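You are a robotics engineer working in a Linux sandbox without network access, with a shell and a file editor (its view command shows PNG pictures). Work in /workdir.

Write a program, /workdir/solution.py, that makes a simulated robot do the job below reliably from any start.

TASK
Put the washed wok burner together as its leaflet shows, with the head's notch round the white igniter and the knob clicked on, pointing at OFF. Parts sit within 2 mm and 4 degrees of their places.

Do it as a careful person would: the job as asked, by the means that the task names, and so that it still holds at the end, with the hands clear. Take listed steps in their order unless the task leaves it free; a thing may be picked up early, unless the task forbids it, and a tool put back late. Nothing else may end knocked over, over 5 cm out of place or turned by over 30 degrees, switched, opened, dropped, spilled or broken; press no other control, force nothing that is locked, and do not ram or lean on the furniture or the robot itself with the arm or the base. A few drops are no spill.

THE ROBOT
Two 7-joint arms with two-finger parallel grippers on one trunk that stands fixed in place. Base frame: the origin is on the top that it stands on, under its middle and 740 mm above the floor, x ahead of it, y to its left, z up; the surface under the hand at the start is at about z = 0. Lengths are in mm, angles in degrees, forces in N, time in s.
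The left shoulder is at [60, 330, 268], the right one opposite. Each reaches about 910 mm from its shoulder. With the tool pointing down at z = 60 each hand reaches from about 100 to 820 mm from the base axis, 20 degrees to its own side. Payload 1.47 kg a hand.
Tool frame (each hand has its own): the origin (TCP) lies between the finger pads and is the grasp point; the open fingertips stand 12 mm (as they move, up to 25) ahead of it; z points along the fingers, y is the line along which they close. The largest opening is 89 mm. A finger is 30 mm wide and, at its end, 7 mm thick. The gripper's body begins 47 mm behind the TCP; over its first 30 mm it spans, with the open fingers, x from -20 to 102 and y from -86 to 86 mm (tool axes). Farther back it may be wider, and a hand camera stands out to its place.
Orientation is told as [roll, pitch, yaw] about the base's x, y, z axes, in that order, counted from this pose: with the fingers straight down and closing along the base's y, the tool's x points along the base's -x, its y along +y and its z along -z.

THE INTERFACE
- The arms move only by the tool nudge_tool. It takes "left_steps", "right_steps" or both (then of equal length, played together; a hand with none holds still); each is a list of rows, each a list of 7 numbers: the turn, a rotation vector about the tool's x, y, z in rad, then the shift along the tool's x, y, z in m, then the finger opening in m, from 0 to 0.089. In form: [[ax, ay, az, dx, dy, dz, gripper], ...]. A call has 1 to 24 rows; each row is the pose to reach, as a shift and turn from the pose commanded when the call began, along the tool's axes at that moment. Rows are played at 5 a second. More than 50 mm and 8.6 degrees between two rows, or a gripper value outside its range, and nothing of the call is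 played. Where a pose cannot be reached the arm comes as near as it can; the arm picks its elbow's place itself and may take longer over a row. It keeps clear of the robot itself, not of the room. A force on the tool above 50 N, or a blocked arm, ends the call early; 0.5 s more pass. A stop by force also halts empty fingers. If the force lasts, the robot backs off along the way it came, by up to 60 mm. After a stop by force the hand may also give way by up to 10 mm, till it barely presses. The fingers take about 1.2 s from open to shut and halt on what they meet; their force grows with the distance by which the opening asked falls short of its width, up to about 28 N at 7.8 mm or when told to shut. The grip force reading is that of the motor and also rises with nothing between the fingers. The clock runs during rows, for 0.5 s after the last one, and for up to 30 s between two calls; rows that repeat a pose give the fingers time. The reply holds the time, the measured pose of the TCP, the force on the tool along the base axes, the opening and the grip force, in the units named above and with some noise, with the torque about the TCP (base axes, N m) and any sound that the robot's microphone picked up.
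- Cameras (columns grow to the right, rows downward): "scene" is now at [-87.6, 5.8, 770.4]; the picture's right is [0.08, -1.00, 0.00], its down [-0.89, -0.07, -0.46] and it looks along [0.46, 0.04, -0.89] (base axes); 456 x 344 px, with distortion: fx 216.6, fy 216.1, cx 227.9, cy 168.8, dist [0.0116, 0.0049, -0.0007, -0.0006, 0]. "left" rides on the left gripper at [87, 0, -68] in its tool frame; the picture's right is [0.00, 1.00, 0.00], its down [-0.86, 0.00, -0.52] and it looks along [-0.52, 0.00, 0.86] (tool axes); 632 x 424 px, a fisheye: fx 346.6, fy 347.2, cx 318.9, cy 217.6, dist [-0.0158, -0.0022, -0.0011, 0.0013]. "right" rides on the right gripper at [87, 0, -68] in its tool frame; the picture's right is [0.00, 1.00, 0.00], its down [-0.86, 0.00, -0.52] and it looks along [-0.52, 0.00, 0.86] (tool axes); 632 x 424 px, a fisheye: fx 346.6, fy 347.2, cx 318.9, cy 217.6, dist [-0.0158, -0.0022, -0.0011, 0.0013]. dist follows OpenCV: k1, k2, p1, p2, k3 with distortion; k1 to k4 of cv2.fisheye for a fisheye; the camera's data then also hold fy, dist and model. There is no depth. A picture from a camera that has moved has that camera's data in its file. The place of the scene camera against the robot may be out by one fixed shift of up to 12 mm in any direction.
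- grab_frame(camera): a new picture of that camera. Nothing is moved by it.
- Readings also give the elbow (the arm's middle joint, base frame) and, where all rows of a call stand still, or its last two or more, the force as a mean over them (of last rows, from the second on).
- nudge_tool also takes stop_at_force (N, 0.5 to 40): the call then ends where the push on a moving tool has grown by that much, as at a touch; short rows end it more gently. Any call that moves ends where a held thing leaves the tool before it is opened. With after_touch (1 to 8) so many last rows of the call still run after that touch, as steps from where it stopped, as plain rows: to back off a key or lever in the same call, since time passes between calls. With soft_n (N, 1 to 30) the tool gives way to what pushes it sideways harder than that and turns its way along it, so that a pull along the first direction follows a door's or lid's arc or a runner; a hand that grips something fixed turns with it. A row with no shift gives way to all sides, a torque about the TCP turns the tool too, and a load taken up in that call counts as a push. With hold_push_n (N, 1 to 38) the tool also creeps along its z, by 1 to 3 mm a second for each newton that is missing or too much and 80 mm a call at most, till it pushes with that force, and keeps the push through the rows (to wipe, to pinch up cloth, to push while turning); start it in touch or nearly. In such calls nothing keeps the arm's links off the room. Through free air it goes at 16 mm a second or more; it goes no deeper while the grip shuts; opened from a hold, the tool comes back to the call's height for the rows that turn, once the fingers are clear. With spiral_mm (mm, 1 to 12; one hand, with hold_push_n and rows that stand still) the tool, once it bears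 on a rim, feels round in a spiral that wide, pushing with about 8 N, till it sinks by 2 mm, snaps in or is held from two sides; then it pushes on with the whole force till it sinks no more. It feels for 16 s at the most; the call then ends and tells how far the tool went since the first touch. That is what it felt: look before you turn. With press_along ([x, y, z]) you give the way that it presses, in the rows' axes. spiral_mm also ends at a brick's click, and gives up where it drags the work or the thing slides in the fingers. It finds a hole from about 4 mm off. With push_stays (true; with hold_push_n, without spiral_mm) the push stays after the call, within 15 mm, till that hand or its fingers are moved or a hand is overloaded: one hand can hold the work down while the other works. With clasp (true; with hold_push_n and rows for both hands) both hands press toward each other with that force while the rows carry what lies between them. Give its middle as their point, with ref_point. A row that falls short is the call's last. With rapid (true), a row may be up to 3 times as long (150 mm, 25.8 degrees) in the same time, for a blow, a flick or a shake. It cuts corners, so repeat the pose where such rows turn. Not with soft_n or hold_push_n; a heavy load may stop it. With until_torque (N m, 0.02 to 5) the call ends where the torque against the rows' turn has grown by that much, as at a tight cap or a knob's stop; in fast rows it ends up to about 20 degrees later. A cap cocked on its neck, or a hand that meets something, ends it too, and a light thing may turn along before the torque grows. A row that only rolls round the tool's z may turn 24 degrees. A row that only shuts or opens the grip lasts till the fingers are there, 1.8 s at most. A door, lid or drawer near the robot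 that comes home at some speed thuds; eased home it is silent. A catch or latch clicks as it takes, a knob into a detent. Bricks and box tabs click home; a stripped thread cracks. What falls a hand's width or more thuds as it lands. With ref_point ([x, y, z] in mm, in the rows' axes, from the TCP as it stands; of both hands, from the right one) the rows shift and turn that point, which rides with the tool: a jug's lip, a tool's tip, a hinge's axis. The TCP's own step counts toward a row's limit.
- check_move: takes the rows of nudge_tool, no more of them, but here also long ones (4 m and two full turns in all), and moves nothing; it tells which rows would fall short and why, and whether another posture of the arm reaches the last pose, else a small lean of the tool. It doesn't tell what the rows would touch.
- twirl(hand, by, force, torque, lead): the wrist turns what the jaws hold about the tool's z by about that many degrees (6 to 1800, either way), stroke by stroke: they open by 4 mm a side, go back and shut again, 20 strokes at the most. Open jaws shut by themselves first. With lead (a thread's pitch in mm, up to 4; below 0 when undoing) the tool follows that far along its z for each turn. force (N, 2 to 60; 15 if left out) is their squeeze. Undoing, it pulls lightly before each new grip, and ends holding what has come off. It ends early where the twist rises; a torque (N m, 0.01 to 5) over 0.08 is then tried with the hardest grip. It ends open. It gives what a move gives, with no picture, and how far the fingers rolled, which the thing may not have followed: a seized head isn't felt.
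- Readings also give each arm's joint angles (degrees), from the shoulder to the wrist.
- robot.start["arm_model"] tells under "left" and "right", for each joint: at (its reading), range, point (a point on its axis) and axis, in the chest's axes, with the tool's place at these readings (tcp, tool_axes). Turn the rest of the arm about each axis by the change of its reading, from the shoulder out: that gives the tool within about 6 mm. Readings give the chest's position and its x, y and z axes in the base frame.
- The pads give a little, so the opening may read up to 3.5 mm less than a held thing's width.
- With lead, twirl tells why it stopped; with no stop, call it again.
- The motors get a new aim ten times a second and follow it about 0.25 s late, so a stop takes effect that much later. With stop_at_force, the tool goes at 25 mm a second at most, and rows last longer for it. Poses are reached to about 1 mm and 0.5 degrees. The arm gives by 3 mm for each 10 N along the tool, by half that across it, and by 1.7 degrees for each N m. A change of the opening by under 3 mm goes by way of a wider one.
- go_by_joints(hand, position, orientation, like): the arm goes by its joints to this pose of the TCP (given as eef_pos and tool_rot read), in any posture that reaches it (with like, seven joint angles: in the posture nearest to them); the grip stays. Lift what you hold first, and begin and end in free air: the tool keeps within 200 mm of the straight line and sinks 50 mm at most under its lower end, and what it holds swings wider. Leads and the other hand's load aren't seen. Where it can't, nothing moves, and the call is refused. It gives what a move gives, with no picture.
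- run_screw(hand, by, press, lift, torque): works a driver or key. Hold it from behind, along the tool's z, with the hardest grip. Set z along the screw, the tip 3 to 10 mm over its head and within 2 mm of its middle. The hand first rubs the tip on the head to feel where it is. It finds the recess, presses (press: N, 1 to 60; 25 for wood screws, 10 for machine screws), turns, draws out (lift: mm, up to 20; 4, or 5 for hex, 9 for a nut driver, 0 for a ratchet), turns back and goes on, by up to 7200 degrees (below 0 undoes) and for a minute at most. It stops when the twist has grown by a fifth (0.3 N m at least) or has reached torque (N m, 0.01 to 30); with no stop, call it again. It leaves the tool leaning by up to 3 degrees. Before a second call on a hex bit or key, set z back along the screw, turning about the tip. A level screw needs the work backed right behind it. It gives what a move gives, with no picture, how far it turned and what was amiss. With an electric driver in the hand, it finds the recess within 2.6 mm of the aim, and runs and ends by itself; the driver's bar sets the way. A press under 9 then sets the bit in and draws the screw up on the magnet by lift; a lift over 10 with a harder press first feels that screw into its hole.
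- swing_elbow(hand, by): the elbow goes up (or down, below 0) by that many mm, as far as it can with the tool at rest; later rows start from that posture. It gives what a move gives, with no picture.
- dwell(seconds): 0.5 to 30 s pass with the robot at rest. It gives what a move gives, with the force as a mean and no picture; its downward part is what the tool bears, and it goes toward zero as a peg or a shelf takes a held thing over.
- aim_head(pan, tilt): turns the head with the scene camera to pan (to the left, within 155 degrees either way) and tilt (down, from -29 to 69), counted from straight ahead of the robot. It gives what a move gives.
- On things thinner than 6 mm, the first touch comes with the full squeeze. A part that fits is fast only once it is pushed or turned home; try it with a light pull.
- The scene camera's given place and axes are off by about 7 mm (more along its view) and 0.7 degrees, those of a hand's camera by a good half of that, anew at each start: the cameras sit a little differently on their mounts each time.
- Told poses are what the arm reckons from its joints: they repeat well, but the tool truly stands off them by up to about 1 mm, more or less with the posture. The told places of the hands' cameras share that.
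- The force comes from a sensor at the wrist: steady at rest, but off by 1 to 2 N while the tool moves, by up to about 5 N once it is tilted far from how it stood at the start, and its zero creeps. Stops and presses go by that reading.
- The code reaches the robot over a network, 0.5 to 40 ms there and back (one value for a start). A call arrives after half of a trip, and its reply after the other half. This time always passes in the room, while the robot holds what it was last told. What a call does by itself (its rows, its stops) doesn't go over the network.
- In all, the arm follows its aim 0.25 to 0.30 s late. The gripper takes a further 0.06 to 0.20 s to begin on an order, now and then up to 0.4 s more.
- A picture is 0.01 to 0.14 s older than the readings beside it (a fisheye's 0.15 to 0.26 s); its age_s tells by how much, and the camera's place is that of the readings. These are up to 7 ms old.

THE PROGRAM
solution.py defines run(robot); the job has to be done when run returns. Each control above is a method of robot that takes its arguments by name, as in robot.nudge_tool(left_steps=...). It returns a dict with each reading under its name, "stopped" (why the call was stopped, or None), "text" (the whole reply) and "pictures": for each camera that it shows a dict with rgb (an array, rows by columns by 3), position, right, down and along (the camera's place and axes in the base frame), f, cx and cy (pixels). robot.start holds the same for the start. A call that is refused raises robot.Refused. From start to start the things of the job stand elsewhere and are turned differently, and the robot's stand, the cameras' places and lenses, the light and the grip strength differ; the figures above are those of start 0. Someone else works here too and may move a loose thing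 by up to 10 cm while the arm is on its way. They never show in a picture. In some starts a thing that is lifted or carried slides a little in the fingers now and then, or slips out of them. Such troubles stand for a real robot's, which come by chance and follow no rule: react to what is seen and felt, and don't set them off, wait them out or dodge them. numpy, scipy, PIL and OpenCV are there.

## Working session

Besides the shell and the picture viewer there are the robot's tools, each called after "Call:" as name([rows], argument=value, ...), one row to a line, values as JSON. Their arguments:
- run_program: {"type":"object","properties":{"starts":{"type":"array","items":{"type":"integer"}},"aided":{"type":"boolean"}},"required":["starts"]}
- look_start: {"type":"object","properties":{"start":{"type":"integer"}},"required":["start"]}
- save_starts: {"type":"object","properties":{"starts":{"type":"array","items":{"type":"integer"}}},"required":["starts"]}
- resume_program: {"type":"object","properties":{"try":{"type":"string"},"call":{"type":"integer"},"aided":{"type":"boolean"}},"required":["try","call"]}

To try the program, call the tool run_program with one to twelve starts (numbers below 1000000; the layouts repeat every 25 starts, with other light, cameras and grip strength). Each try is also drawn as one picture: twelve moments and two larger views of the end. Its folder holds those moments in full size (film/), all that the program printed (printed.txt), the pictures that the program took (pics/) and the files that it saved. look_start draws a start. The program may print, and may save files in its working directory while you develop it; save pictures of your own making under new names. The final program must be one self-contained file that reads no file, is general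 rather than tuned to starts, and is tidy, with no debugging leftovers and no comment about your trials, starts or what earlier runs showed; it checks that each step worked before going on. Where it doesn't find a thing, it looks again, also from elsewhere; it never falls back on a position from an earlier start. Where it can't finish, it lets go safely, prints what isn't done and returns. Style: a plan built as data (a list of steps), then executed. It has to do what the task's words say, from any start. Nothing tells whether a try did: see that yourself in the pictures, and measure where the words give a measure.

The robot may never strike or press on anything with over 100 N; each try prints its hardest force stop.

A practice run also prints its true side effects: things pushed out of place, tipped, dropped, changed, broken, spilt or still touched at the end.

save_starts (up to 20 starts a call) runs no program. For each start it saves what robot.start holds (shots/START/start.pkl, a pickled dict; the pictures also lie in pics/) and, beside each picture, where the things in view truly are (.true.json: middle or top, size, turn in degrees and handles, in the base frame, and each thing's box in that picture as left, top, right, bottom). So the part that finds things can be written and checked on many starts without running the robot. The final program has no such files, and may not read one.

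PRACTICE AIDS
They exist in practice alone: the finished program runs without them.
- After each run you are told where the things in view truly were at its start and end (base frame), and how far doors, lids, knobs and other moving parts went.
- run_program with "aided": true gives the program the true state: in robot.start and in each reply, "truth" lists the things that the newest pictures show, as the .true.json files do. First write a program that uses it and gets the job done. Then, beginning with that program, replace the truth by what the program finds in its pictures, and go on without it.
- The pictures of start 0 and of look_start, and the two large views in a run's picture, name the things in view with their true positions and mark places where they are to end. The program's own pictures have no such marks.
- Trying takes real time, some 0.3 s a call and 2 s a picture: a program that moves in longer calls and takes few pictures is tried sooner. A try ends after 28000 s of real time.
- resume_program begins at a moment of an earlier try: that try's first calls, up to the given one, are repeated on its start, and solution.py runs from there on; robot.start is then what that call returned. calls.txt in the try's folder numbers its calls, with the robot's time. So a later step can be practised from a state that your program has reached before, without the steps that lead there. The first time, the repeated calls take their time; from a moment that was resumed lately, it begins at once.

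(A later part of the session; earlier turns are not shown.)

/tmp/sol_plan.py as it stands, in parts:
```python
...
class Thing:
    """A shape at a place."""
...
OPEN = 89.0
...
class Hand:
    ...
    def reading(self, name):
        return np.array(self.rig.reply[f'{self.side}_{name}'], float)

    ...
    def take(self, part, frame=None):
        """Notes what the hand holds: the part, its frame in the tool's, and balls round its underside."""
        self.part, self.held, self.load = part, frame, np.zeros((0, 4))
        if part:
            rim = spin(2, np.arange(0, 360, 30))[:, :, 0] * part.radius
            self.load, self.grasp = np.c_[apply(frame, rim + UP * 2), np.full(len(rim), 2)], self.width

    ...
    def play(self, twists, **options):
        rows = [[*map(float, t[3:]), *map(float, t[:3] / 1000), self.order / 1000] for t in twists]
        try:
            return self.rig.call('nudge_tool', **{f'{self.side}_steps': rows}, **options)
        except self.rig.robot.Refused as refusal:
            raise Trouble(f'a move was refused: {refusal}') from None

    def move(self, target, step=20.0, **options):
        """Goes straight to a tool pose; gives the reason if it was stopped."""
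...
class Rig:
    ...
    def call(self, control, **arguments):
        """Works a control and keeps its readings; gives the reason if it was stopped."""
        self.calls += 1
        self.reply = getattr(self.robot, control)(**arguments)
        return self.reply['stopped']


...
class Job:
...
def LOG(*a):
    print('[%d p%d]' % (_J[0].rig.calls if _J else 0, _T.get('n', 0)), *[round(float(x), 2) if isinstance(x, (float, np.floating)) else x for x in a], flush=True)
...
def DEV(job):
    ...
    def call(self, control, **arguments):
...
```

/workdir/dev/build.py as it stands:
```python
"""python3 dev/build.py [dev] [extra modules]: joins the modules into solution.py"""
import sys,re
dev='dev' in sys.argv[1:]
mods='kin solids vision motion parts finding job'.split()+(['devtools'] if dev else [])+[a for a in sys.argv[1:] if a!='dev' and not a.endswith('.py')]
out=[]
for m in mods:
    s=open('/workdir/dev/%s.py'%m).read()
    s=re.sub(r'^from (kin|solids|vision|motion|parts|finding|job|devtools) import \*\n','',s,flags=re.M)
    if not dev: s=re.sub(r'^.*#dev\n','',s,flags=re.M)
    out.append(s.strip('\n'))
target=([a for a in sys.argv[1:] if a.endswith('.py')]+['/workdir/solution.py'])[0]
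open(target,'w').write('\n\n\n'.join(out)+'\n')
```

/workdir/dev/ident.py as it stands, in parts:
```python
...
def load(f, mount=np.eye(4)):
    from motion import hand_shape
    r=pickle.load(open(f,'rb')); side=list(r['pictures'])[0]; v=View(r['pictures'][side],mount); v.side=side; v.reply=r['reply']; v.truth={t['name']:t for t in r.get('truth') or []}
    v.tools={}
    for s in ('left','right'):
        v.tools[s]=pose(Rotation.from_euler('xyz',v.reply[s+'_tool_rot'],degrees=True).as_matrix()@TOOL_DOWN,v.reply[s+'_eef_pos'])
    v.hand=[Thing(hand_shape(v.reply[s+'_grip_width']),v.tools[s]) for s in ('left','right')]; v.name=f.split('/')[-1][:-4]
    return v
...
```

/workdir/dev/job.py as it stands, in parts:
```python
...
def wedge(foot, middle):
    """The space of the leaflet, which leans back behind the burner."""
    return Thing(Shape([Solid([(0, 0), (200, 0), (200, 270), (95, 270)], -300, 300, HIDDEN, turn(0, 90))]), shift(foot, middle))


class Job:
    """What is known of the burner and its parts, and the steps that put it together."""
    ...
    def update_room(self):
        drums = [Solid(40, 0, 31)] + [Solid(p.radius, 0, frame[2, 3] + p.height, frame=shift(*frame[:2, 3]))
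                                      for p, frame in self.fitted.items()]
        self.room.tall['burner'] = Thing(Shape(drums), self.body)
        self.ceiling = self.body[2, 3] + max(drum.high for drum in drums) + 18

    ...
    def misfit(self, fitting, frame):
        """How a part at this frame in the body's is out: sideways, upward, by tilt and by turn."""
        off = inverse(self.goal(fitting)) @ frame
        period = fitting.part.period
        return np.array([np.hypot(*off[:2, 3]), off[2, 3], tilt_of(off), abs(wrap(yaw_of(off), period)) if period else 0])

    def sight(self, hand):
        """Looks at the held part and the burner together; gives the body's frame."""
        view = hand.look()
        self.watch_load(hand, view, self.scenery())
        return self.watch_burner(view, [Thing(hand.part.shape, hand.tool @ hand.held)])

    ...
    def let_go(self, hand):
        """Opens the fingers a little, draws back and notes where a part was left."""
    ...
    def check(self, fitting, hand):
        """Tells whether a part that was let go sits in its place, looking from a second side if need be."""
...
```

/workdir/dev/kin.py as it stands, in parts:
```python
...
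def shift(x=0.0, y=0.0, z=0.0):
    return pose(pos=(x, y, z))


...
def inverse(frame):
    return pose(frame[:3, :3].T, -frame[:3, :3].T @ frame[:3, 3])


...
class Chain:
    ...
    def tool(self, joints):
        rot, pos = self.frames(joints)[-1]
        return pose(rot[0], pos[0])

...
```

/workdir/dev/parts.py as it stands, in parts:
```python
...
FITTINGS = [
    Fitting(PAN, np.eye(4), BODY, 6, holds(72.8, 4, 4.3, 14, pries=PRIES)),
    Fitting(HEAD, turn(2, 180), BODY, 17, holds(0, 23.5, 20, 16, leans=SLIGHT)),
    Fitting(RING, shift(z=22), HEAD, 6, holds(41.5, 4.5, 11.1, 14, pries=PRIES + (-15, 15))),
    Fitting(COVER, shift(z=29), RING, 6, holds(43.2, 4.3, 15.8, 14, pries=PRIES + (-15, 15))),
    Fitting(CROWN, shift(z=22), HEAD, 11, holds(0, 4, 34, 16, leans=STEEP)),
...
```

Call:
run_program(starts=[6], aided=true)

```text
start 6: the program ran to its end; ended at 506 s after 364 calls; force stops 0; side effects: none; picture: runs/010_start6/film.png
truly, at the start (base frame, mm): wok burner body middle [344.0, 44.0, 44.0], turned -88.0 degrees; drip pan middle [362.0, -201.0, 17.0], turned 101.0 degrees; burner head middle [202.0, -149.0, 26.0], turned 91.0 degrees; large brass flame ring middle [198.0, 513.0, 16.0], turned 109.0 degrees; black ring cover middle [227.0, 375.0, 14.0], turned 80.0 degrees; small brass flame crown middle [148.0, 170.0, 8.0], turned 27.0 degrees; small black burner cap middle [386.0, 225.0, 14.0], turned -173.0 degrees; square iron grate middle [489.0, 436.0, 32.0], turned 46.0 degrees; iron wok ring middle [318.0, -454.0, 24.0], turned -110.0 degrees; gas knob middle [219.0, -315.0, 23.0], turned 49.0 degrees; wok burner leaflet middle [640.0, 52.0, 133.0], turned -89.0 degrees; grate board middle [340.0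, 365.0, 5.0], turned -97.0 degrees; burner board middle [338.0, -292.0, 5.0], turned -94.0 degrees
truly, at the end (base frame, mm): wok burner body middle [344.0, 44.0, 44.0], turned -88.0 degrees; drip pan middle [361.0, 44.0, 63.0], turned 58.0 degrees; burner head middle [361.0, 44.0, 72.0], turned -90.0 degrees; large brass flame ring middle [362.0, 45.0, 84.0], turned 114.0 degrees; black ring cover middle [362.0, 46.0, 89.0], turned 99.0 degrees; small black burner cap middle [361.0, 45.0, 92.0], turned -141.0 degrees; square iron grate middle [361.0, 45.0, 83.0], turned 2.0 degrees; iron wok ring middle [362.0, 45.0, 118.0], turned 3.0 degrees; gas knob middle [241.0, -20.0, 71.0], turned -88.0 degrees
] [ 0.89  0.3  -0.36 -0.04 -0.07  0.09] [[-0.5, -0.3], [-0.1, -0.2], [0.2, -0.1], [0.1, 0.7], [0.2, 0.1], [0.5, 0.6], [-0.8, -0.3], [0.5, 0.1]]
[338 p69]   entry [-0.24  0.09 -0.01  0.03 -0.1  -0.04]
[341 p70]   held 0.65 change [ 0.76  0.05  0.55  0.01 -1.69 -0.07] at [241.2 -20.1  69.5] t1.7 y2.0 | ERR [-1.2 -0.1  1.5] yaw -1.0 true tilt 0
[341 p70]   burner [0.81 0.27 0.   0.   0.   0.   0.   0.8  0.  ] [ 1.05  0.24 -0.09  0.03 -0.02  0.07] [[-0.7, -0.3], [-0.1, -0.2], [0.2, -0.1], [0.1, 0.7], [0.2, 0.1], [0.5, 0.6], [-0.8, -0.4], [0.5, 0.1]]
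[341 p70]   lowered drop 0 True felt [ 0.17 13.31  0.07  0.04] seen [ 0.6  13.67  1.74  0.01] [-1.7 -0.5  0.3]
[345 p71]   held 0.62 change [-0.01 -0.43 -0.34  0.12 -0.16  0.03] at [240.5 -20.1  82.7] t0.2 y2.0 | ERR [-0.6 -0.1  0.7] yaw 0.0 true tilt 2
[345 p71]   burner [0.82 0.04 0.   0.   0.   0.   0.   0.75 0.41] [ 0.93 -0.16 -0.2  -0.08 -0.02  0.05] [[-0.7, -0.3], [-0.1, -0.2], [0.2, -0.1], [0.1, 0.7], [0.2, 0.1], [0.5, 0.6], [-0.9, -0.4], [0.5, 0.3]]
[346 p71]   entry [ 0.06 -0.29 -0.17 -0.22 -0.2  -0.04]
[349 p72]   held 0.65 change [-0.52  0.12  0.19 -0.17  0.02  0.05] at [241.  -20.6  69.2] t0.2 y2.1 | ERR [-1.  -0.6  1.2] yaw 0.1 true tilt 2
[349 p72]   burner [0.83 0.   0.   0.   0.   0.   0.   0.79 0.  ] [ 0.61 -0.12 -0.18 -0.02  0.01  0.04] [[-0.7, -0.3], [-0.1, -0.2], [0.2, -0.1], [0.1, 0.7], [0.2, 0.1], [0.5, 0.6], [-0.8, -0.4], [0.5, 0.3]]
[349 p72]   lowered drop 0 True felt [ 1.06 13.17  0.23  0.06] seen [ 0.9  13.35  0.22  0.09] [-0.8 -0.6  0.3]
[353 p73]   held 0.65 change [ 0.26  0.17  0.15 -0.05 -0.05 -0.04] at [240.5 -20.7  82.9] t0.3 y2.0 | ERR [-0.5 -0.7  0.9] yaw 0.0 true tilt 2
[353 p73]   burner [0.83 0.   0.   0.   0.   0.   0.   0.86 0.16] [ 0.93 -0.01 -0.21 -0.05 -0.    0.06] [[-0.7, -0.3], [-0.1, -0.2], [0.2, -0.1], [0.1, 0.7], [0.2, 0.1], [0.5, 0.6], [-0.8, -0.3], [0.6, 0.3]]
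[354 p73]   entry [ 0.01  0.31 -0.01  0.03 -0.24 -0.03]
[355 p73] EXTRA {'heard': 'snap'}
[357 p74]   held 0.73 change [ 0.07  0.26  0.   -0.09 -0.14  0.06] at [239.9 -20.2  58.2] t0.9 y2.0 | ERR [-1.3 -0.1  1.2] yaw -0.0 true tilt 1
[357 p74]   burner [0.81 0.   0.   0.   0.   0.   0.   0.78 0.  ] [ 0.91  0.3   0.12  0.02 -0.04  0.01] [[-0.7, -0.3], [-0.1, -0.2], [0.2, -0.1], [0.1, 0.7], [0.2, 0.1], [0.5, 0.6], [-0.9, -0.3], [0.6, 0.3]]
[357 p74]   lowered drop 0 True felt [0.72 2.39 0.65 0.06] seen [0.72 2.23 0.88 0.05] [-2.2 -1.4 -2.7]
Stopped, as not yet. Not done: put on the gas knob; take the hands away
```

```bash
cd /workdir; cut -c1-230 runs/010_start6/printed.txt
```

```text
done: find the burner
[6 p1] rough body left 0.67 [364.16  44.58  54.86] 2.19
[19 p5] calibrated left 0.75 [ 1.93  2.19 -2.37 -0.13  0.04  0.34] body [360.91  43.87  54.85] 1.81 0.01
done: calibrate the left camera
[24 p6] rough body right 0.79 [358.11  43.75  54.87] 1.96
[37 p10] calibrated right 0.7 [ 0.76 -0.43 -1.82  0.14  0.06  0.06] body [360.5   44.03  54.88] 1.92 0.04
done: calibrate the right camera
[55 p14] room 637.0 541.5
[55 p14]   survey brass flame ring 0.84 at [197.7 512.5   8.6] t0.1 y0.0 | ERR [-0.3 -0.5 -0.9] yaw 0.0 true tilt 0
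[55 p14]   survey black burner cap 0.83 at [387.6 234.7  -0.1] t0.1 y0.0 | ERR [ 1.6  9.8 -9.1] yaw 0.0 true tilt 0
[55 p14]   survey wok ring 0.76 at [ 316.1 -453.9    8.5] t0.4 y69.8 | ERR [-1.8  0.2 -0.5] yaw -0.2 true tilt 0
[55 p14]   survey black ring cover 0.75 at [225.9 375.3   9. ] t0.1 y0.0 | ERR [-1.1  0.3 -0. ] yaw 0.0 true tilt 0
[55 p14]   survey brass flame crown 0.63 at [147.3 171.9  -0.1] t0.0 y-0.0 | ERR [-0.7  1.9 -0.1] yaw 0.0 true tilt 0
[55 p14]   survey square grate 0.58 at [487.5 433.7   3.4] t3.0 y45.6 | ERR [-0.5 -1.3 -1.1] yaw -0.4 true tilt 3
[55 p14]   survey drip pan 0.54 at [ 361.2 -200.5    9.9] t0.1 y0.0 | ERR [-0.8  0.5  0.4] yaw 0.0 true tilt 0
[55 p14]   survey gas knob 0.51 at [ 217.6 -315.9    4.2] t12.3 y136.5 | ERR [-4.2  0.  -5.1] yaw -2.5 true tilt 0
[55 p14]   survey burner head 0.44 at [ 200.1 -147.3    9.1] t0.2 y-1.0 | ERR [-1.8  1.6  0.1] yaw -2.0 true tilt 0
[55 p14]   survey gas knob 0.43 at [383.5 223.7   2.8] t18.2 y8.6 | ERR [167.1 542.2  -6.9] yaw -130.4 true tilt 0
[55 p14]   survey burner head 0.11 at [ 88.2 303.6   0.1] t0.1 y-33.1 | ERR [-113.8  452.6   -8.9] yaw -34.1 true tilt 0
[55 p14]   survey burner head 0.1 at [ 558.  -857.2   -0. ] t0.1 y131.9 | ERR [ 356.  -708.1   -9. ] yaw 130.9 true tilt 0
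[55 p14]   survey gas knob 0.09 at [542.5 494.1   5. ] t17.3 y150.0 | ERR [323.7 813.2  -4.7] yaw 11.0 true tilt 0
done: find the parts
[55 p14] == drip pan 55 84.0
[55 p14]   choose right cost 0.1 hold cost 0.0 up 0 yaw 165 tilt 0
[59 p15]   recognise drip pan 1 0.69 at [ 361.6 -201.8    9.3] t0.2 y-0.0 | ERR [-0.4 -0.8 -0.2] yaw 0.0 true tilt 0
[59 p15]   choose right cost 0.1 hold cost 0.0 up 0 yaw -120 tilt 0
[65 p16]   recognise drip pan 2 0.65 at [ 361.1 -201.5    9.3] t0.1 y-0.0 | ERR [-0.9 -0.6 -0.2] yaw 0.0 true tilt 0
[65 p16]   choose right cost 0.1 hold cost 0.0 up 0 yaw -120 tilt 0
[68 p16]   down short 0.2 [-0.16  0.38 -0.2  -0.2  -0.05 -0.  ]
[69 p16]   gripped 4.3 4.3
[73 p17]   held 0.66 change [-1.14 -1.94 -0.73  0.47  0.56 -0.  ] at [ 359.3 -203.5  103. ] t0.9 y0.1 | ERR [-0.6 -0.6  0.5] yaw 0.0 true tilt 1
[77 p18]   held 0.59 change [ 0.05 -0.53  0.28 -0.39  1.02 -0.  ] at [359.9  43.3  75.3] t1.0 y-43.3 | ERR [-1.  -0.8  0.8] yaw 0.0 true tilt 0
[77 p18]   burner [0.64] [-0.1   0.05  0.51  0.04 -0.06  0.06] []
[78 p18]   entry [ 0.05  0.13 -0.3   0.27  0.1   0.18]
[81 p19]   held 0.62 change [-0.09  0.5   0.49 -0.03 -0.05 -0.  ] at [360.4  44.   57.4] t0.2 y-43.2 | ERR [-0.6  0.   0.9] yaw 0.0 true tilt 1
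[81 p19]   burner [0.66] [ 0.07  0.19  0.31  0.1  -0.05  0.06] []
[81 p19]   lowered drop 0 True felt [0.62 1.48 0.18 0.  ] seen [0.26 2.16 0.07 0.  ] [-0.5  0.6  0.1]
[87 p20]   burner [0.69] [-0.12  0.17  0.36  0.16 -0.02 -0.1 ] []
[87 p20]   check 1 0.74 [0.56 0.43 0.21 0.  ] at [360.4  43.5  55.3] t0.2 y-43.2 | ERR [-0.6 -0.5 -0.2] yaw 0.0 true tilt 0
done: put on the drip pan
[87 p20] == burner head 87 143.4
[87 p20]   choose left cost 1.0 hold cost 0.0 up 0 yaw 29 tilt 0
[91 p21]   recognise burner head 1 0.69 at [ 201.2 -149.     9.4] t0.0 y1.4 | ERR [-0.8  0.   0.4] yaw 0.4 true tilt 0
[91 p21]   choose left cost 1.0 hold cost 0.0 up 0 yaw 31 tilt 0
[97 p22]   recognise burner head 2 0.7 at [ 201.2 -149.1    9.3] t0.1 y1.2 | ERR [-0.8 -0.1  0.3] yaw 0.2 true tilt 0
[97 p22]   choose left cost 1.0 hold cost 0.0 up 0 yaw 31 tilt 0
[100 p22]   down short -0.6 [-0.11  0.23  0.58 -0.15 -0.11 -0.26]
[101 p22]   gripped 19.7 20
[105 p23]   held 0.69 change [ 0.09 -0.1  -0.58  0.04 -0.   -0.  ] at [ 201.3 -148.6  104. ] t0.0 y1.2 | ERR [-0.7 -0.6  0. ] yaw 0.2 true tilt 0
[110 p24]   held 0.7 change [ 1.38  1.59 -2.31  0.45 -0.87  0.  ] at [358.9  42.7  83.7] t1.0 y-178.3 | ERR [ 0.2 -0.2 -0.3] yaw 1.7 true tilt 1
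[110 p24]   burner [0.64 0.81] [ 0.31 -0.17  0.16 -0.1   0.1  -0.02] [[-0.1, -0.5]]
[111 p24]   entry [ 0.08 -0.26  0.88 -0.01 -0.22  0.16]
[114 p25]   held 0.5 change [ 0.06  0.05  0.39 -0.01  0.05 -0.  ] at [360.8  43.7  55.3] t0.3 y-178.3 | ERR [-0.2 -0.3  0.3] yaw 1.7 true tilt 0
[114 p25]   burner [0.61 0.76] [ 0.31 -0.16  0.54 -0.15  0.02  0.04] [[0.0, -0.4]]
[114 p25]   lowered drop 0 True felt [0.21 0.03 0.22 0.16] seen [ 0.22 -0.16  0.14  0.22] [ 0.1 -0.5 -1.2]
[120 p26]   burner [0.66 0.72] [ 0.42 -0.24  0.33  0.02  0.01 -0.05] [[-0.0, -0.4]]
[120 p26]   check 1 0.57 [ 0.14 -0.14  0.1   0.15] at [360.6  44.1  54.7] t0.1 y-177.9 | ERR [-0.4  0.1 -0.3] yaw 2.1 true tilt 0
done: put on the burner head
[120 p26] == brass flame ring 120 188.9
[120 p26]   choose left cost 5.7 hold cost 0.0 up 0 yaw 135 tilt 0
[124 p27]   recognise brass flame ring 1 0.85 at [197.  511.6   8.7] t0.4 y-0.0 | ERR [-1.  -1.4 -0.8] yaw 0.0 true tilt 0
[124 p27]   choose left cost 5.7 hold cost 0.0 up 0 yaw 135 tilt 0
[127 p28]   recognise brass flame ring 2 0.84 at [196.9 511.9   8.6] t0.4 y-0.0 | ERR [-1.  -1.1 -0.9] yaw 0.0 true tilt 0
[127 p28]   choose left cost 5.7 hold cost 0.0 up 0 yaw 135 tilt 0
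[130 p28]   down short 0.3 [-0.04 -0.06 -0.27 -0.22 -0.14 -0.2 ]
[131 p28]   gripped 11.1 11.1
[135 p29]   held 0.76 change [-0.81 -0.11  0.48  0.01  0.01  0.  ] at [195.8 511.3 106. ] t0.3 y-0.0 | ERR [-1.2 -0.7  0.5] yaw 0.0 true tilt 0
[140 p30]   held 0.79 change [ 0.25 -0.23 -3.25  0.54 -1.74  0.  ] at [360.5  43.9  93.8] t1.9 y1.8 | ERR [-0.7 -0.2  0.3] yaw 0.0 true tilt 2
[140 p30]   burner [0.7  0.63 0.32] [ 0.16  0.    0.13 -0.01  0.16 -0.04] [[0.0, -0.5], [-0.0, -0.0]]
[141 p30]   entry [ 0.28 -0.23  0.2   0.09 -0.18 -0.05]
[144 p31]   held 0.69 change [ 0.49  0.05  0.45 -0.29 -0.13 -0.  ] at [360.8  44.7  79.5] t0.4 y1.8 | ERR [-1.1 -0.3  1. ] yaw 0.0 true tilt 0
[144 p31]   burner [0.67 0.57 0.47] [ 0.02  0.23  0.1   0.08  0.22 -0.06] [[0.0, -0.5], [0.0, -0.1]]
[144 p31]   lowered drop 2 False felt [0.81 1.77 0.11 0.  ] seen [0.49 2.56 0.48 0.  ] [-0.2 -0.3 -2.6]
[150 p32]   burner [0.72 0.64 0.43] [ 0.14  0.06 -0.   -0.07  0.17  0.01] [[-0.1, -0.4], [0.2, -0.2]]
[150 p32]   check 1 0.73 [0.23 0.22 0.48 0.  ] at [360.7  44.1  77.1] t0.5 y1.8 | ERR [-1.2  0.2 -0.4] yaw 0.0 true tilt 0
done: put on the brass flame ring
[150 p32] == black ring cover 150 226.1
[150 p32]   choose right cost 6.1 hold cost 0.0 up 0 yaw -135 tilt 0
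[154 p33]   recognise black ring cover 1 0.9 at [225.9 374.6   9.2] t0.2 y0.0 | ERR [-1.1 -0.4  0.2] yaw 0.0 true tilt 0
[154 p33]   choose right cost 6.1 hold cost 0.0 up 0 yaw -135 tilt 0
[161 p34]   recognise black ring cover 2 0.89 at [225.8 374.6   9.2] t0.2 y0.0 | ERR [-1.2 -0.4  0.2] yaw 0.0 true tilt 0
[161 p34]   choose right cost 6.1 hold cost 0.0 up 0 yaw -135 tilt 0
[164 p34]   down short 0.2 [-0.23  0.62 -0.21 -0.03 -0.02  0.1 ]
[165 p34]   gripped 15.9 15.8
[169 p35]   held 0.84 change [-0.21 -1.02  0.07  0.05 -0.07 -0.  ] at [225.9 373.6 107.4] t0.2 y-0.0 | ERR [-0.1 -0.4  0.4] yaw 0.0 true tilt 0
[174 p36]   held 0.76 change [-0.13  0.16  0.19 -0.07  0.22 -0.  ] at [360.   44.9 103.9] t0.6 y16.7 | ERR [-1.  -0.1 -0.1] yaw 0.0 true tilt 1
[174 p36]   burner [0.68 0.69 0.43 0.57] [ 0.25  0.09  0.24 -0.1   0.13  0.14] [[-0.1, -0.4], [0.2, -0.1], [0.2, 0.1]]
[175 p36]   entry [ 0.66 -0.21 -0.14  0.13  0.07 -0.04]
[178 p37]   held 0.68 change [-0.18  0.06  0.13  0.07 -0.09  0.  ] at [360.8  44.9  87.4] t0.2 y17.2 | ERR [-0.2 -0.1  0.4] yaw 0.0 true tilt 0
[178 p37]   burner [0.68 0.61 0.23 0.44] [ 0.11 -0.2   0.28 -0.04  0.02  0.02] [[-0.1, -0.3], [0.2, -0.0], [0.1, -0.1]]
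[178 p37]   lowered drop 3 False felt [0.62 2.74 0.13 0.  ] seen [1.06 3.23 0.18 0.  ] [-0.3 -0.1 -1. ]
[183 p38]   burner [0.7  0.74 0.23 0.63] [ 0.01 -0.25  0.33  0.06 -0.02  0.01] [[-0.1, -0.3], [0.2, 0.0], [0.0, 0.0]]
[183 p38]   check 1 0.82 [1.18 0.13 0.13 0.  ] at [360.8  45.2  84. ] t0.2 y17.2 | ERR [-1.2  0.2  0. ] yaw 0.0 true tilt 0
done: put on the black ring cover
[183 p38] == brass flame crown 183 268.8
[183 p38]   choose right cost 1.2 hold cost 0.0 up 0 yaw -90 tilt 0
[187 p39]   recognise brass flame crown 1 0.82 at [146.5 169.7  -0.7] t0.2 y-0.0 | ERR [-1.6 -0.3 -0.7] yaw 0.0 true tilt 0
[187 p39]   choose right cost 1.2 hold cost 0.0 up 0 yaw -90 tilt 0
[190 p40]   recognise brass flame crown 2 0.82 at [146.5 169.4  -0.8] t0.3 y-0.0 | ERR [-1.5 -0.6 -0.8] yaw 0.0 true tilt 0
[190 p40]   choose right cost 1.2 hold cost 0.0 up 0 yaw -90 tilt 0
[193 p40]   down short 0.1 [-0.28  0.3  -0.09 -0.13  0.02  0.  ]
[194 p40]   gripped 34.0 34
[198 p41]   held 0.8 change [-0.72 -0.17  0.6  -0.83  0.15  0.  ] at [145.3 169.  112.3] t0.6 y-0.0 | ERR [-0.7 -1.  -0.7] yaw 0.0 true tilt 0
[202 p42]   held 0.78 change [ 0.24 -0.17  0.11 -0.17 -0.3  -0.  ] at [361.1  43.8 101.9] t0.1 y1.7 | ERR [-0.9 -1.2 -0.1] yaw 0.0 true tilt 1
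[202 p42]   burner [0.74 0.76 0.23 0.39 0.78] [ 0.24 -0.25  0.3   0.03 -0.07 -0.1 ] [[0.0, -0.4], [0.0, 0.1], [0.1, -0.0], [0.3, 1.2]]
[203 p42]   entry [ 0.12  0.33  0.17 -0.08 -0.03  0.12]
[206 p43]   held 0.66 change [ 0.02  0.03  0.14 -0.19 -0.25 -0.  ] at [361.1  43.9  77.1] t0.5 y1.7 | ERR [-0.9 -1.1  0.1] yaw 0.0 true tilt 0
[206 p43]   burner [0.72 0.72 0.44 0.63 0.78] [ 0.05 -0.24  0.66 -0.05 -0.03 -0.08] [[0.0, -0.5], [0.0, 0.0], [0.1, 0.1], [0.3, 1.2]]
[206 p43]   lowered drop 0 True felt [ 0.36 -0.27  0.16  0.  ] seen [ 0.55 -0.49  0.44  0.  ] [-0.5 -0.3  0.5]
[212 p44]   burner [0.77 0.79 0.36 0.78 0.79] [ 0.04 -0.38  0.34  0.06 -0.09 -0.08] [[0.0, -0.4], [0.0, 0.0], [0.3, 0.1], [0.3, 1.1]]
[212 p44]   check 1 0.72 [0.82 0.23 1.54 0.  ] at [360.8  44.8  77.1] t1.5 y1.7 | ERR [-1.2 -0.4  0.1] yaw 0.0 true tilt 0
done: put on the brass flame crown
[212 p44] == black burner cap 212 306.0
[212 p44]   choose right cost 3.1 hold cost 0.0 up 0 yaw -105 tilt 0
[216 p45]   recognise black burner cap 1 0.89 at [385.  224.    7.9] t0.1 y0.0 | ERR [-1.  -1.  -1.1] yaw 0.0 true tilt 0
[216 p45]   choose right cost 3.0 hold cost 0.0 up 0 yaw -105 tilt 0
[219 p46]   recognise black burner cap 2 0.89 at [385.3 223.9   7.9] t0.1 y0.0 | ERR [-0.7 -1.1 -1.1] yaw 0.0 true tilt 0
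[219 p46]   choose right cost 3.0 hold cost 0.0 up 0 yaw -105 tilt 0
[222 p46]   down short -0.0 [-0.12 -0.34  0.02  0.05  0.    0.2 ]
[223 p46]   gripped 42.9 42.9
[227 p47]   held 0.79 change [-1.17 -0.46  0.58  0.04  0.13 -0.  ] at [384.2 223.7 112.1] t0.2 y0.0 | ERR [-0.8 -1.3 -0.9] yaw 0.0 true tilt 0
[231 p48]   held 0.64 change [-0.01  0.84 -0.05 -1.02 -0.16  0.  ] at [360.1  45.  107.1] t1.1 y31.9 | ERR [-1.  -1.  -0.9] yaw 0.0 true tilt 0
[231 p48]   burner [0.72 0.72 0.28 0.4  0.79 0.48] [ 0.06 -0.02  0.31  0.05 -0.12 -0.04] [[0.0, -0.5], [-0.0, 0.0], [0.3, 0.0], [0.3, 1.1], [0.4, 0.3]]
[232 p48]   entry [ 0.03 -0.17  0.02  0.05 -0.15  0.08]
[235 p49]   held 0.84 change [-0.29 -0.07 -0.36  0.08  0.11  0.  ] at [360.4  44.1  86.3] t0.1 y31.8 | ERR [-0.6 -0.9 -1.7] yaw 0.0 true tilt 1
[235 p49]   burner [0.7  0.71 0.32 0.39 0.78 0.59] [ 0.04  0.05  0.34  0.01 -0.11 -0.02] [[0.0, -0.5], [-0.1, -0.0], [0.3, 0.0], [0.3, 1.1], [0.2, 0.4]]
[235 p49]   lowered drop 0 False felt [ 0.33 -1.72  0.16  0.  ] seen [ 0.07 -1.9   0.18  0.  ] [ 0.  -0.1 -0.2]
[241 p50]   burner [0.73 0.74 0.28 0.68 0.79 0.  ] [ 0.07 -0.    0.32  0.05 -0.12 -0.03] [[-0.0, -0.5], [-0.0, -0.0], [0.3, 0.0], [0.3, 1.0], [0.2, 0.4]]
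[241 p50]   check 1 0.82 [ 0.28 -2.19  0.56  0.  ] at [360.4  44.3  85.7] t0.6 y31.8 | ERR [-0.5 -0.7 -1.3] yaw 0.0 true tilt 0
[244 p51]   burner [0.48 0.75 0.47 0.78 0.8  0.09] [ 0.03  0.24  0.19  0.01 -0.08 -0.01] [[-0.1, -0.4], [-0.0, -0.1], [0.5, 0.1], [0.3, 1.0], [0.3, 0.4]]
[244 p51]   check 2 0.72 [ 0.48 -1.53  1.59  0.  ] at [360.6  44.5  86.4] t1.6 y31.8 | ERR [-0.4 -0.4 -0.6] yaw 0.0 true tilt 0
done: put on the black burner cap
[244 p51] == square grate 244 343.9
[244 p51]   choose left cost 1.4 hold cost 0.0 up 0 yaw -134 tilt 3
[249 p52]   recognise square grate 1 0.87 at [487.  433.8   4.1] t3.3 y45.5 | ERR [-0.8 -1.1 -0.4] yaw -0.5 true tilt 3
[249 p52]   choose left cost 1.5 hold cost 0.0 up 0 yaw -135 tilt 3
[252 p53]   recognise square grate 2 0.86 at [487.  434.    4.2] t3.3 y45.5 | ERR [-0.9 -0.9 -0.4] yaw -0.5 true tilt 3
[252 p53]   choose left cost 1.5 hold cost 0.0 up 0 yaw -134 tilt 3
[255 p53]   down short 0.2 [-0.15 -0.14 -0.15  0.06  0.02  0.11]
[256 p53]   gripped 8.1 8.1
[260 p54]   held 0.79 change [-0.2  -0.21  0.05 -0.14  0.02 -0.32] at [487.2 434.1 122.8] t3.4 y45.2 | ERR [-0.6 -0.8 -0.7] yaw 0.2 true tilt 3
[266 p55]   held 0.85 change [-3.86 -0.44 -5.14  0.37  5.02 -0.03] at [356.6  43.4  69.6] t5.1 y2.2 | ERR [-1.  -0.7 -0. ] yaw 0.2 true tilt 5
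[266 p55]   burner [0.52 0.76 0.   0.61 0.68 0.   0.42] [-0.1  -0.43  0.4   0.01 -0.14  0.02] [[-0.2, -0.4], [-0.0, -0.1], [0.5, 0.2], [0.3, 1.0], [0.3, 0.4], [0.2, 0.4]]
[267 p55]   entry [ 0.28  0.56  0.26 -0.09 -0.06 -0.2 ]
[270 p56]   held 0.84 change [ 0.02  0.08 -0.33 -0.04  0.31  0.11] at [360.3  43.6  54.7] t0.1 y2.2 | ERR [-0.7 -1.4 -0.8] yaw 0.2 true tilt 0
[270 p56]   burner [0.58 0.7  0.04 0.68 0.7  0.   0.46] [-0.03 -0.51  0.24  0.08 -0.09  0.11] [[-0.3, -0.5], [-0.0, -0.1], [0.5, 0.0], [0.4, 0.9], [0.3, 0.4], [0.1, 0.3]]
[270 p56]   lowered drop 0 False felt [ 0.17 -0.39  0.04  0.2 ] seen [ 0.22 -0.45  0.18  0.13] [-0.2 -0.1 -0.9]
[276 p57]   burner [0.71 0.7  0.08 0.71 0.73 0.   0.51] [-0.22 -0.25  0.17  0.05 -0.14  0.  ] [[-0.3, -0.6], [-0.0, -0.1], [0.4, -0.0], [0.3, 0.9], [0.3, 0.4], [0.0, 0.4]]
[276 p57]   check 1 0.83 [ 0.21 -0.46  0.33  0.21] at [360.3  43.9  54.4] t0.4 y2.1 | ERR [-0.5 -1.1 -1.1] yaw 0.1 true tilt 0
done: put on the square grate
[276 p57] == wok ring 276 388.1
[276 p57]   choose right cost 0.8 hold cost 0.0 up 0 yaw 115 tilt 0
[281 p58]   recognise wok ring 1 0.88 at [ 316.8 -454.3    9.3] t0.1 y69.6 | ERR [-1.1 -0.3  0.3] yaw -0.4 true tilt 0
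[281 p58]   choose right cost 0.8 hold cost 0.0 up 0 yaw 132 tilt 0
[284 p59]   recognise wok ring 2 0.88 at [ 316.9 -454.1    9.1] t0.1 y69.6 | ERR [-1.1 -0.1  0.1] yaw -0.4 true tilt 0
[284 p59]   choose right cost 0.8 hold cost 0.0 up 0 yaw 132 tilt 0
[287 p59]   down short 0.5 [ 0.12 -0.01 -0.52 -0.02 -0.2  -0.17]
[288 p59]   gripped 6.5 6.6
[292 p60]   held 0.84 change [-0.85  0.4  -1.74  0.58  1.03 -0.21] at [ 316.1 -454.6  126.2] t1.2 y69.4 | ERR [-0.7 -0.4  0.2] yaw -0.6 true tilt 1
[297 p61]   held 0.76 change [ 1.86 -0.23 -2.92 -0.38 -0.1   3.45] at [359.   44.2 121.1] t0.6 y-174.3 | ERR [-0.9 -0.9  0.1] yaw -0.3 true tilt 1
[297 p61]   burner [0.62 0.63 0.15 0.59 0.72 0.12 0.47 0.72] [-0.02  0.1  -0.02 -0.11  0.06  0.1 ] [[-0.2, -0.5], [-0.1, -0.2], [0.4, -0.1], [0.3, 0.8], [0.3, 0.3], [0.2, 0.5], [-0.2, -0.0]]
[298 p61]   entry [-0.34  0.27  0.05 -0.22  0.   -0.04]
[301 p62]   held 0.79 change [ 0.03 -0.06  0.04 -0.18 -0.18  0.01] at [360.9  44.  103.2] t0.2 y-177.6 | ERR [-1.1 -1.   0.2] yaw -0.6 true tilt 0
[301 p62]   burner [0.52 0.56 0.   0.57 0.66 0.65 0.4  0.76] [-0.04  0.11  0.04 -0.1   0.1   0.13] [[-0.3, -0.4], [-0.1, -0.2], [0.3, -0.1], [0.1, 0.7], [0.1, 0.2], [0.4, 0.6], [-0.1, -0.0]]
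[301 p62]   lowered drop 0 True felt [0.42 0.21 0.12 0.04] seen [0.39 0.29 0.11 0.1 ] [-0.6 -0.3 -2. ]
[306 p63]   burner [0.6  0.58 0.   0.65 0.71 0.6  0.57 0.8 ] [-0.06  0.17  0.08 -0.06  0.14  0.14] [[-0.4, -0.4], [-0.1, -0.2], [0.2, -0.1], [0.1, 0.7], [0.2, 0.1], [0.5, 0.6], [-0.1, 0.0]]
[306 p63]   check 1 0.81 [0.4  0.39 0.1  0.11] at [360.9  43.9 103.3] t0.1 y-177.7 | ERR [-1.1 -1.1  0.3] yaw -0.7 true tilt 0
done: put on the wok ring
[306 p63] == gas knob 306 428.0
[306 p63]   choose left cost 9.5 hold cost 7.0 up 0 yaw -164 tilt 7
[313 p64]   recognise gas knob 1 0.74 at [ 217.8 -315.4    9.2] t0.2 y138.3 | ERR [-1.2 -0.4  0.2] yaw -0.7 true tilt 0
[313 p64]   choose left cost 4.0 hold cost 0.0 up 0 yaw 138 tilt 0
[316 p65]   recognise gas knob 2 0.73 at [ 217.9 -315.4    9.3] t0.3 y138.5 | ERR [-1.2 -0.5  0.3] yaw -0.5 true tilt 0
[316 p65]   choose left cost 4.1 hold cost 0.0 up 0 yaw 138 tilt 0
[319 p65]   down short 0.6 [-0.01 -0.02 -0.64 -0.31  0.13  0.26]
[320 p65]   gripped 11.9 11
[324 p66]   held 0.72 change [-0.66  0.38  0.08 -0.2   0.72 -0.71] at [ 217.6 -316.6  150.9] t0.8 y137.7 | ERR [-0.6 -0.6 -0.1] yaw -0.3 true tilt 0
[329 p67]   held 0.59 change [-0.85 -0.82  0.14  0.67 -0.33 -0.  ] at [238.7 -21.4  83.1] t0.7 y1.9 | ERR [-1.3 -0.6  0.1] yaw -1.1 true tilt 1
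[329 p67]   burner [0.82 0.29 0.   0.   0.   0.   0.   0.6  0.37] [ 0.71  0.11 -0.55 -0.02 -0.02  0.08] [[-0.3, -0.4], [-0.1, -0.2], [0.2, -0.1], [0.1, 0.7], [0.2, 0.1], [0.5, 0.6], [-0.4, -0.2], [0.4, 0.1]]
[330 p67]   entry [-0.21 -0.51 -0.39 -0.09 -0.26  0.06]
[333 p68]   held 0.65 change [ 0.43 -0.16  0.12  0.08 -0.45 -0.05] at [240.5 -20.5  69. ] t0.2 y1.9 | ERR [-0.6 -0.5  1. ] yaw -1.1 true tilt 0
[333 p68]   burner [0.81 0.28 0.   0.   0.   0.   0.   0.78 0.  ] [ 0.98  0.18 -0.29  0.01 -0.01  0.08] [[-0.2, -0.4], [-0.1, -0.2], [0.2, -0.1], [0.1, 0.7], [0.2, 0.1], [0.5, 0.6], [-0.5, -0.2], [0.4, 0.1]]
[333 p68]   lowered drop 0 True felt [ 0.37 13.5   0.25  0.05] seen [ 0.49 13.37  0.26  0.11] [-1.3 -0.1 -0.1]
[337 p69]   held 0.61 change [-0.13  0.03 -0.1  -0.1  -0.32  0.16] at [240.7 -20.3  83. ] t0.6 y2.0 | ERR [-0.4 -0.3  1. ] yaw -1.0 true tilt 0
[337 p69]   burner [0.84 0.3  0.   0.   0.   0.   0.   0.74 0.44] [ 0.89  0.3  -0.36 -0.04 -0.07  0.09] [[-0.5, -0.3], [-0.1, -0.2], [0.2, -0.1], [0.1, 0.7], [0.2, 0.1], [0.5, 0.6], [-0.8, -0.3], [0.5, 0.1]]
[338 p69]   entry [-0.24  0.09 -0.01  0.03 -0.1  -0.04]
[341 p70]   held 0.65 change [ 0.76  0.05  0.55  0.01 -1.69 -0.07] at [241.2 -20.1  69.5] t1.7 y2.0 | ERR [-1.2 -0.1  1.5] yaw -1.0 true tilt 0
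[341 p70]   burner [0.81 0.27 0.   0.   0.   0.   0.   0.8  0.  ] [ 1.05  0.24 -0.09  0.03 -0.02  0.07] [[-0.7, -0.3], [-0.1, -0.2], [0.2, -0.1], [0.1, 0.7], [0.2, 0.1], [0.5, 0.6], [-0.8, -0.4], [0.5, 0.1]]
[341 p70]   lowered drop 0 True felt [ 0.17 13.31  0.07  0.04] seen [ 0.6  13.67  1.74  0.01] [-1.7 -0.5  0.3]
[345 p71]   held 0.62 change [-0.01 -0.43 -0.34  0.12 -0.16  0.03] at [240.5 -20.1  82.7] t0.2 y2.0 | ERR [-0.6 -0.1  0.7] yaw 0.0 true tilt 2
[345 p71]   burner [0.82 0.04 0.   0.   0.   0.   0.   0.75 0.41] [ 0.93 -0.16 -0.2  -0.08 -0.02  0.05] [[-0.7, -0.3], [-0.1, -0.2], [0.2, -0.1], [0.1, 0.7], [0.2, 0.1], [0.5, 0.6], [-0.9, -0.4], [0.5, 0.3]]
[346 p71]   entry [ 0.06 -0.29 -0.17 -0.22 -0.2  -0.04]
[349 p72]   held 0.65 change [-0.52  0.12  0.19 -0.17  0.02  0.05] at [241.  -20.6  69.2] t0.2 y2.1 | ERR [-1.  -0.6  1.2] yaw 0.1 true tilt 2
[349 p72]   burner [0.83 0.   0.   0.   0.   0.   0.   0.79 0.  ] [ 0.61 -0.12 -0.18 -0.02  0.01  0.04] [[-0.7, -0.3], [-0.1, -0.2], [0.2, -0.1], [0.1, 0.7], [0.2, 0.1], [0.5, 0.6], [-0.8, -0.4], [0.5, 0.3]]
[349 p72]   lowered drop 0 True felt [ 1.06 13.17  0.23  0.06] seen [ 0.9  13.35  0.22  0.09] [-0.8 -0.6  0.3]
[353 p73]   held 0.65 change [ 0.26  0.17  0.15 -0.05 -0.05 -0.04] at [240.5 -20.7  82.9] t0.3 y2.0 | ERR [-0.5 -0.7  0.9] yaw 0.0 true tilt 2
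[353 p73]   burner [0.83 0.   0.   0.   0.   0.   0.   0.86 0.16] [ 0.93 -0.01 -0.21 -0.05 -0.    0.06] [[-0.7, -0.3], [-0.1, -0.2], [0.2, -0.1], [0.1, 0.7], [0.2, 0.1], [0.5, 0.6], [-0.8, -0.3], [0.6, 0.3]]
[354 p73]   entry [ 0.01  0.31 -0.01  0.03 -0.24 -0.03]
[355 p73] EXTRA {'heard': 'snap'}
[357 p74]   held 0.73 change [ 0.07  0.26  0.   -0.09 -0.14  0.06] at [239.9 -20.2  58.2] t0.9 y2.0 | ERR [-1.3 -0.1  1.2] yaw -0.0 true tilt 1
[357 p74]   burner [0.81 0.   0.   0.   0.   0.   0.   0.78 0.  ] [ 0.91  0.3   0.12  0.02 -0.04  0.01] [[-0.7, -0.3], [-0.1, -0.2], [0.2, -0.1], [0.1, 0.7], [0.2, 0.1], [0.5, 0.6], [-0.9, -0.3], [0.6, 0.3]]
[357 p74]   lowered drop 0 True felt [0.72 2.39 0.65 0.06] seen [0.72 2.23 0.88 0.05] [-2.2 -1.4 -2.7]
Stopped, as not yet. Not done: put on the gas knob; take the hands away
```

View /workdir/runs/010_start6/film.png

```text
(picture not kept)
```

```bash
cd /workdir; sed -n 326,334p runs/010_start6/calls.txt | cut -c1-200; sed -n 353,364p runs/010_start6/calls.txt | cut -c1-200; ls runs/010_start6 | grep -v pkl
cat > dev/restore.py <<'E'
def restore(robot, path):
    job = Job(robot); DEV(job)
    st = _pickle.load(open(path, 'rb'))['state']; P = {f.part.name: f.part for f in FITTINGS}
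    job.body = st['body']; job.fitted = {P[n]: f for n, f in st['fitted'].items()}
    job.loose = {P[n]: Thing(P[n].shape, f) for n, f in st['loose'].items()}
    job.room.left_wall = st['wall']; job.room.tall['leaflet'] = wedge(*st['leaflet'][:2, 3]); job.update_room()
    for side, hand in job.hands.items():
        hand.mount = st['mounts'][side]; hand.parked = abs(hand.joints - hand.rest).max() < 15
        hand.order = OPEN if hand.width > 85 else 0
        if st['part'] and hand.order == 0: hand.take(P[st['part']], st['held'])
    job.rig.calls = st['call']
    return job
E
cat > dev/x7.py <<'E'
def run(robot):
    job = restore(robot, '/workdir/runs/010_start6/p067.pkl'); hand = job.hands['left']; fitting = FITTINGS[-1]
    def state(tag):
        LOG(tag, job.misfit(fitting, inverse(body) @ hand.tool @ hand.held), hand.reading('ft_force'), hand.width, '|', job.rig.reply['text'][:420].replace('\n', ' '))
    body = job.sight(hand)
    def tool_at(h, aside=(0, 0)): return body @ shift(*aside, h) @ fitting.seat @ inverse(hand.held)
    hand.move(tool_at(16, (-1.2, 1.0)), step=5)
    hand.move(tool_at(-2, (-1.2, 1.0)), step=2, stop_at_force=4); state('touch')
    hand.play([np.zeros(6)] * 2, hold_push_n=15, spiral_mm=4, press_along=list(hand.tool[2, :3] * -1)); state('spiral')
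    hand.aim = hand.tool
    body = job.sight(hand); state('after')
    hand.play([np.zeros(6)] * 5, hold_push_n=20); state('push')
    hand.aim = hand.tool
    for k in range(5):
        hand.move(shift(z=1) @ hand.aim); job.rig.call('dwell', seconds=0.6); state('pull %d' % k)
        if hand.reading('ft_force')[2] < -9: break
    body = job.sight(hand); state('end')
    job.let_go(hand); print(job.check(fitting, hand))
E
python3 dev/build.py dev restore x7
```

```text
326 460.2 s go_by_joints
327 463.6 s nudge_tool
328 464.6 s dwell
329 464.6 s grab_frame
330 466.6 s nudge_tool
331 468.0 s nudge_tool
332 469.0 s dwell
333 469.0 s grab_frame
334 471.0 s nudge_tool
353 489.2 s grab_frame
354 491.0 s nudge_tool
355 493.4 s nudge_tool
356 494.5 s dwell
357 494.5 s grab_frame
358 496.0 s nudge_tool
359 497.1 s nudge_tool
360 498.5 s nudge_tool
361 500.1 s nudge_tool
362 502.0 s nudge_tool
363 503.9 s go_by_joints
364 505.8 s go_by_joints
calls.txt
film
film.png
pics
printed.txt
solution.py
```

Call:
resume_program(try="010_start6", call=329, aided=true)

```text
start 6: the program ran to its end; ended at 511 s after 33 calls; force stops 0; side effects: none; picture: runs/011_start6/film.png
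truly, at the start (base frame, mm): wok burner body middle [344.0, 44.0, 44.0], turned -88.0 degrees; drip pan middle [362.0, -201.0, 17.0], turned 101.0 degrees; burner head middle [202.0, -149.0, 26.0], turned 91.0 degrees; large brass flame ring middle [198.0, 513.0, 16.0], turned 109.0 degrees; black ring cover middle [227.0, 375.0, 14.0], turned 80.0 degrees; small brass flame crown middle [148.0, 170.0, 8.0], turned 27.0 degrees; small black burner cap middle [386.0, 225.0, 14.0], turned -173.0 degrees; square iron grate middle [489.0, 436.0, 32.0], turned 46.0 degrees; iron wok ring middle [318.0, -454.0, 24.0], turned -110.0 degrees; gas knob middle [219.0, -315.0, 23.0], turned 49.0 degrees; wok burner leaflet middle [640.0, 52.0, 133.0], turned -89.0 degrees; grate board middle [340.0, 365.0, 5.0], turned -97.0 degrees; burner board middle [338.0, -292.0, 5.0], turned -94.0 degrees
truly, at the end (base frame, mm): wok burner body middle [344.0, 44.0, 44.0], turned -88.0 degrees; drip pan middle [361.0, 44.0, 63.0], turned 58.0 degrees; burner head middle [361.0, 44.0, 72.0], turned -90.0 degrees; large brass flame ring middle [362.0, 45.0, 84.0], turned 114.0 degrees; black ring cover middle [362.0, 46.0, 89.0], turned 99.0 degrees; small brass flame crown middle [362.0, 45.0, 85.0], turned 29.0 degrees; small black burner cap middle [361.0, 45.0, 92.0], turned -141.0 degrees; square iron grate middle [361.0, 45.0, 83.0], turned 2.0 degrees; iron wok ring middle [362.0, 45.0, 118.0], turned 3.0 degrees; gas knob middle [241.0, -20.0, 71.0], turned -88.0 degrees; burner board middle [338.0, -292.0, 5.0], turned -94.0 degrees; wok burner leaflet middle [640.0, 52.0, 133.0], turned -89.0 degrees; grate board middle [340.0, 365.0, 5.0], turned -97.0 degrees
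7.8 left_joint angles: [63.8, -2.3, -1.0, 143.6, -0.5, 38.2, -114.4] left_elbow: [79.0, 294.0, 563.1] right_eef_pos: [330.3, -330.0, 468.1] right_tool_rot: [0.1, 0.0, -179.8] right_ft_force: [-0
[347 p2] pull 4 [0.78 1.98 0.13 0.08] [-2.1  2.3  7.2] 11.9 | time_s: 490.3 left_eef_pos: [240.6, -19.7, 98.1] left_tool_rot: [-0.4, -0.4, 2.5] left_ft_force: [-2.1, 2.3, 7.2] left_mean force: [-2.12, 2.17, 7.1] left_ft_torque: [0.2, -0.04, 0.0] left_grip_width: 11.9 left_grip_force: 27.8 left_joint angles: [63.8, -2.3, -1.0, 143.6, -0.4, 38.1, -114.4] left_elbow: [79.0, 294.0, 563.1] right_eef_pos: [330.3, -330.0, 468.1] right_tool_rot: [0.1, 0.0, -179.8] right_ft_force: [-0.6
[349 p3]   held 0.69 change [-0.11 -0.02  0.11 -0.07 -0.05  0.02] at [239.8 -20.4  57.9] t0.1 y2.1 | ERR [-1.2 -0.4  0.9] yaw 0.1 true tilt 0
[349 p3]   burner [0.78 0.42 0.   0.   0.   0.   0.   0.74 0.  ] [ 0.96  0.19 -0.03  0.08  0.    0.09] [[-0.6, -0.2], [-0.1, -0.2], [0.2, -0.1], [0.1, 0.7], [0.2, 0.1], [0.5, 0.6], [-0.7, -0.5], [0.5, 0.1]]
[349 p3] end [0.89 2.05 0.09 0.09] [-2.1  2.2  7. ] 11.9 | time_s: 491.3 left_eef_pos: [240.6, -19.7, 98.1] left_tool_rot: [-0.4, -0.4, 2.5] left_ft_force: [-2.1, 2.2, 7.0] left_mean force: [-2.07, 2.2, 7.09] left_ft_torque: [0.22, -0.03, 0.0] left_grip_width: 11.9 left_grip_force: 27.3 left_joint angles: [63.8, -2.3, -1.0, 143.6, -0.4, 38.1, -114.4] left_elbow: [79.0, 294.0, 563.1] right_eef_pos: [330.3, -330.0, 468.1] right_tool_rot: [0.1, 0.0, -179.8] right_ft_force: [-0.
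[355 p4]   burner [0.7  0.34 0.28 0.57 0.61 0.16 0.36 0.75 0.7 ] [ 0.92 -0.19 -0.15  0.02 -0.06 -0.02] [[-0.6, -0.6], [-0.2, -0.3], [0.4, -0.3], [0.2, 0.7], [0.2, 0.0], [0.2, 0.5], [-0.9, -0.3], [1.0, -0.1]]
[355 p4]   check 1 0.8 [0.45 1.86 0.09 0.28] at [239.2 -20.3  57.8] t0.1 y2.2 | ERR [-1.7 -0.4  0.8] yaw 0.2 true tilt 0
[358 p5]   burner [0.69 0.52 0.2  0.39 0.33 0.   0.46 0.77 0.71] [ 0.28 -0.36  0.04 -0.05  0.08 -0.04] [[-0.5, -0.5], [-0.1, -0.3], [0.5, -0.4], [0.2, 0.9], [0.2, 0.0], [0.2, 0.5], [-0.8, -0.4], [0.9, 0.3]]
[358 p5]   check 2 0.7 [0.35 1.85 0.5  0.5 ] at [239.4 -20.3  57.8] t0.5 y2.4 | ERR [-1.7 -0.4  0.8] yaw 0.4 true tilt 0
[362 p6]   burner [0.69 0.   0.08 0.64 0.67 0.54 0.38 0.42 0.55] [ 0.4  -0.08  0.33  0.04 -0.04 -0.13] [[-0.6, -0.5], [-0.2, -0.3], [0.6, -0.4], [0.5, 0.7], [0.5, -0.0], [-0.1, 0.6], [-0.6, 0.1], [1.0, -0.2]]
[362 p6]   check 3 0.61 [0.18 1.73 0.46 0.26] at [239.7 -20.2  57.7] t0.4 y2.2 | ERR [-1.4 -0.3  0.7] yaw 0.2 true tilt 0
True
```

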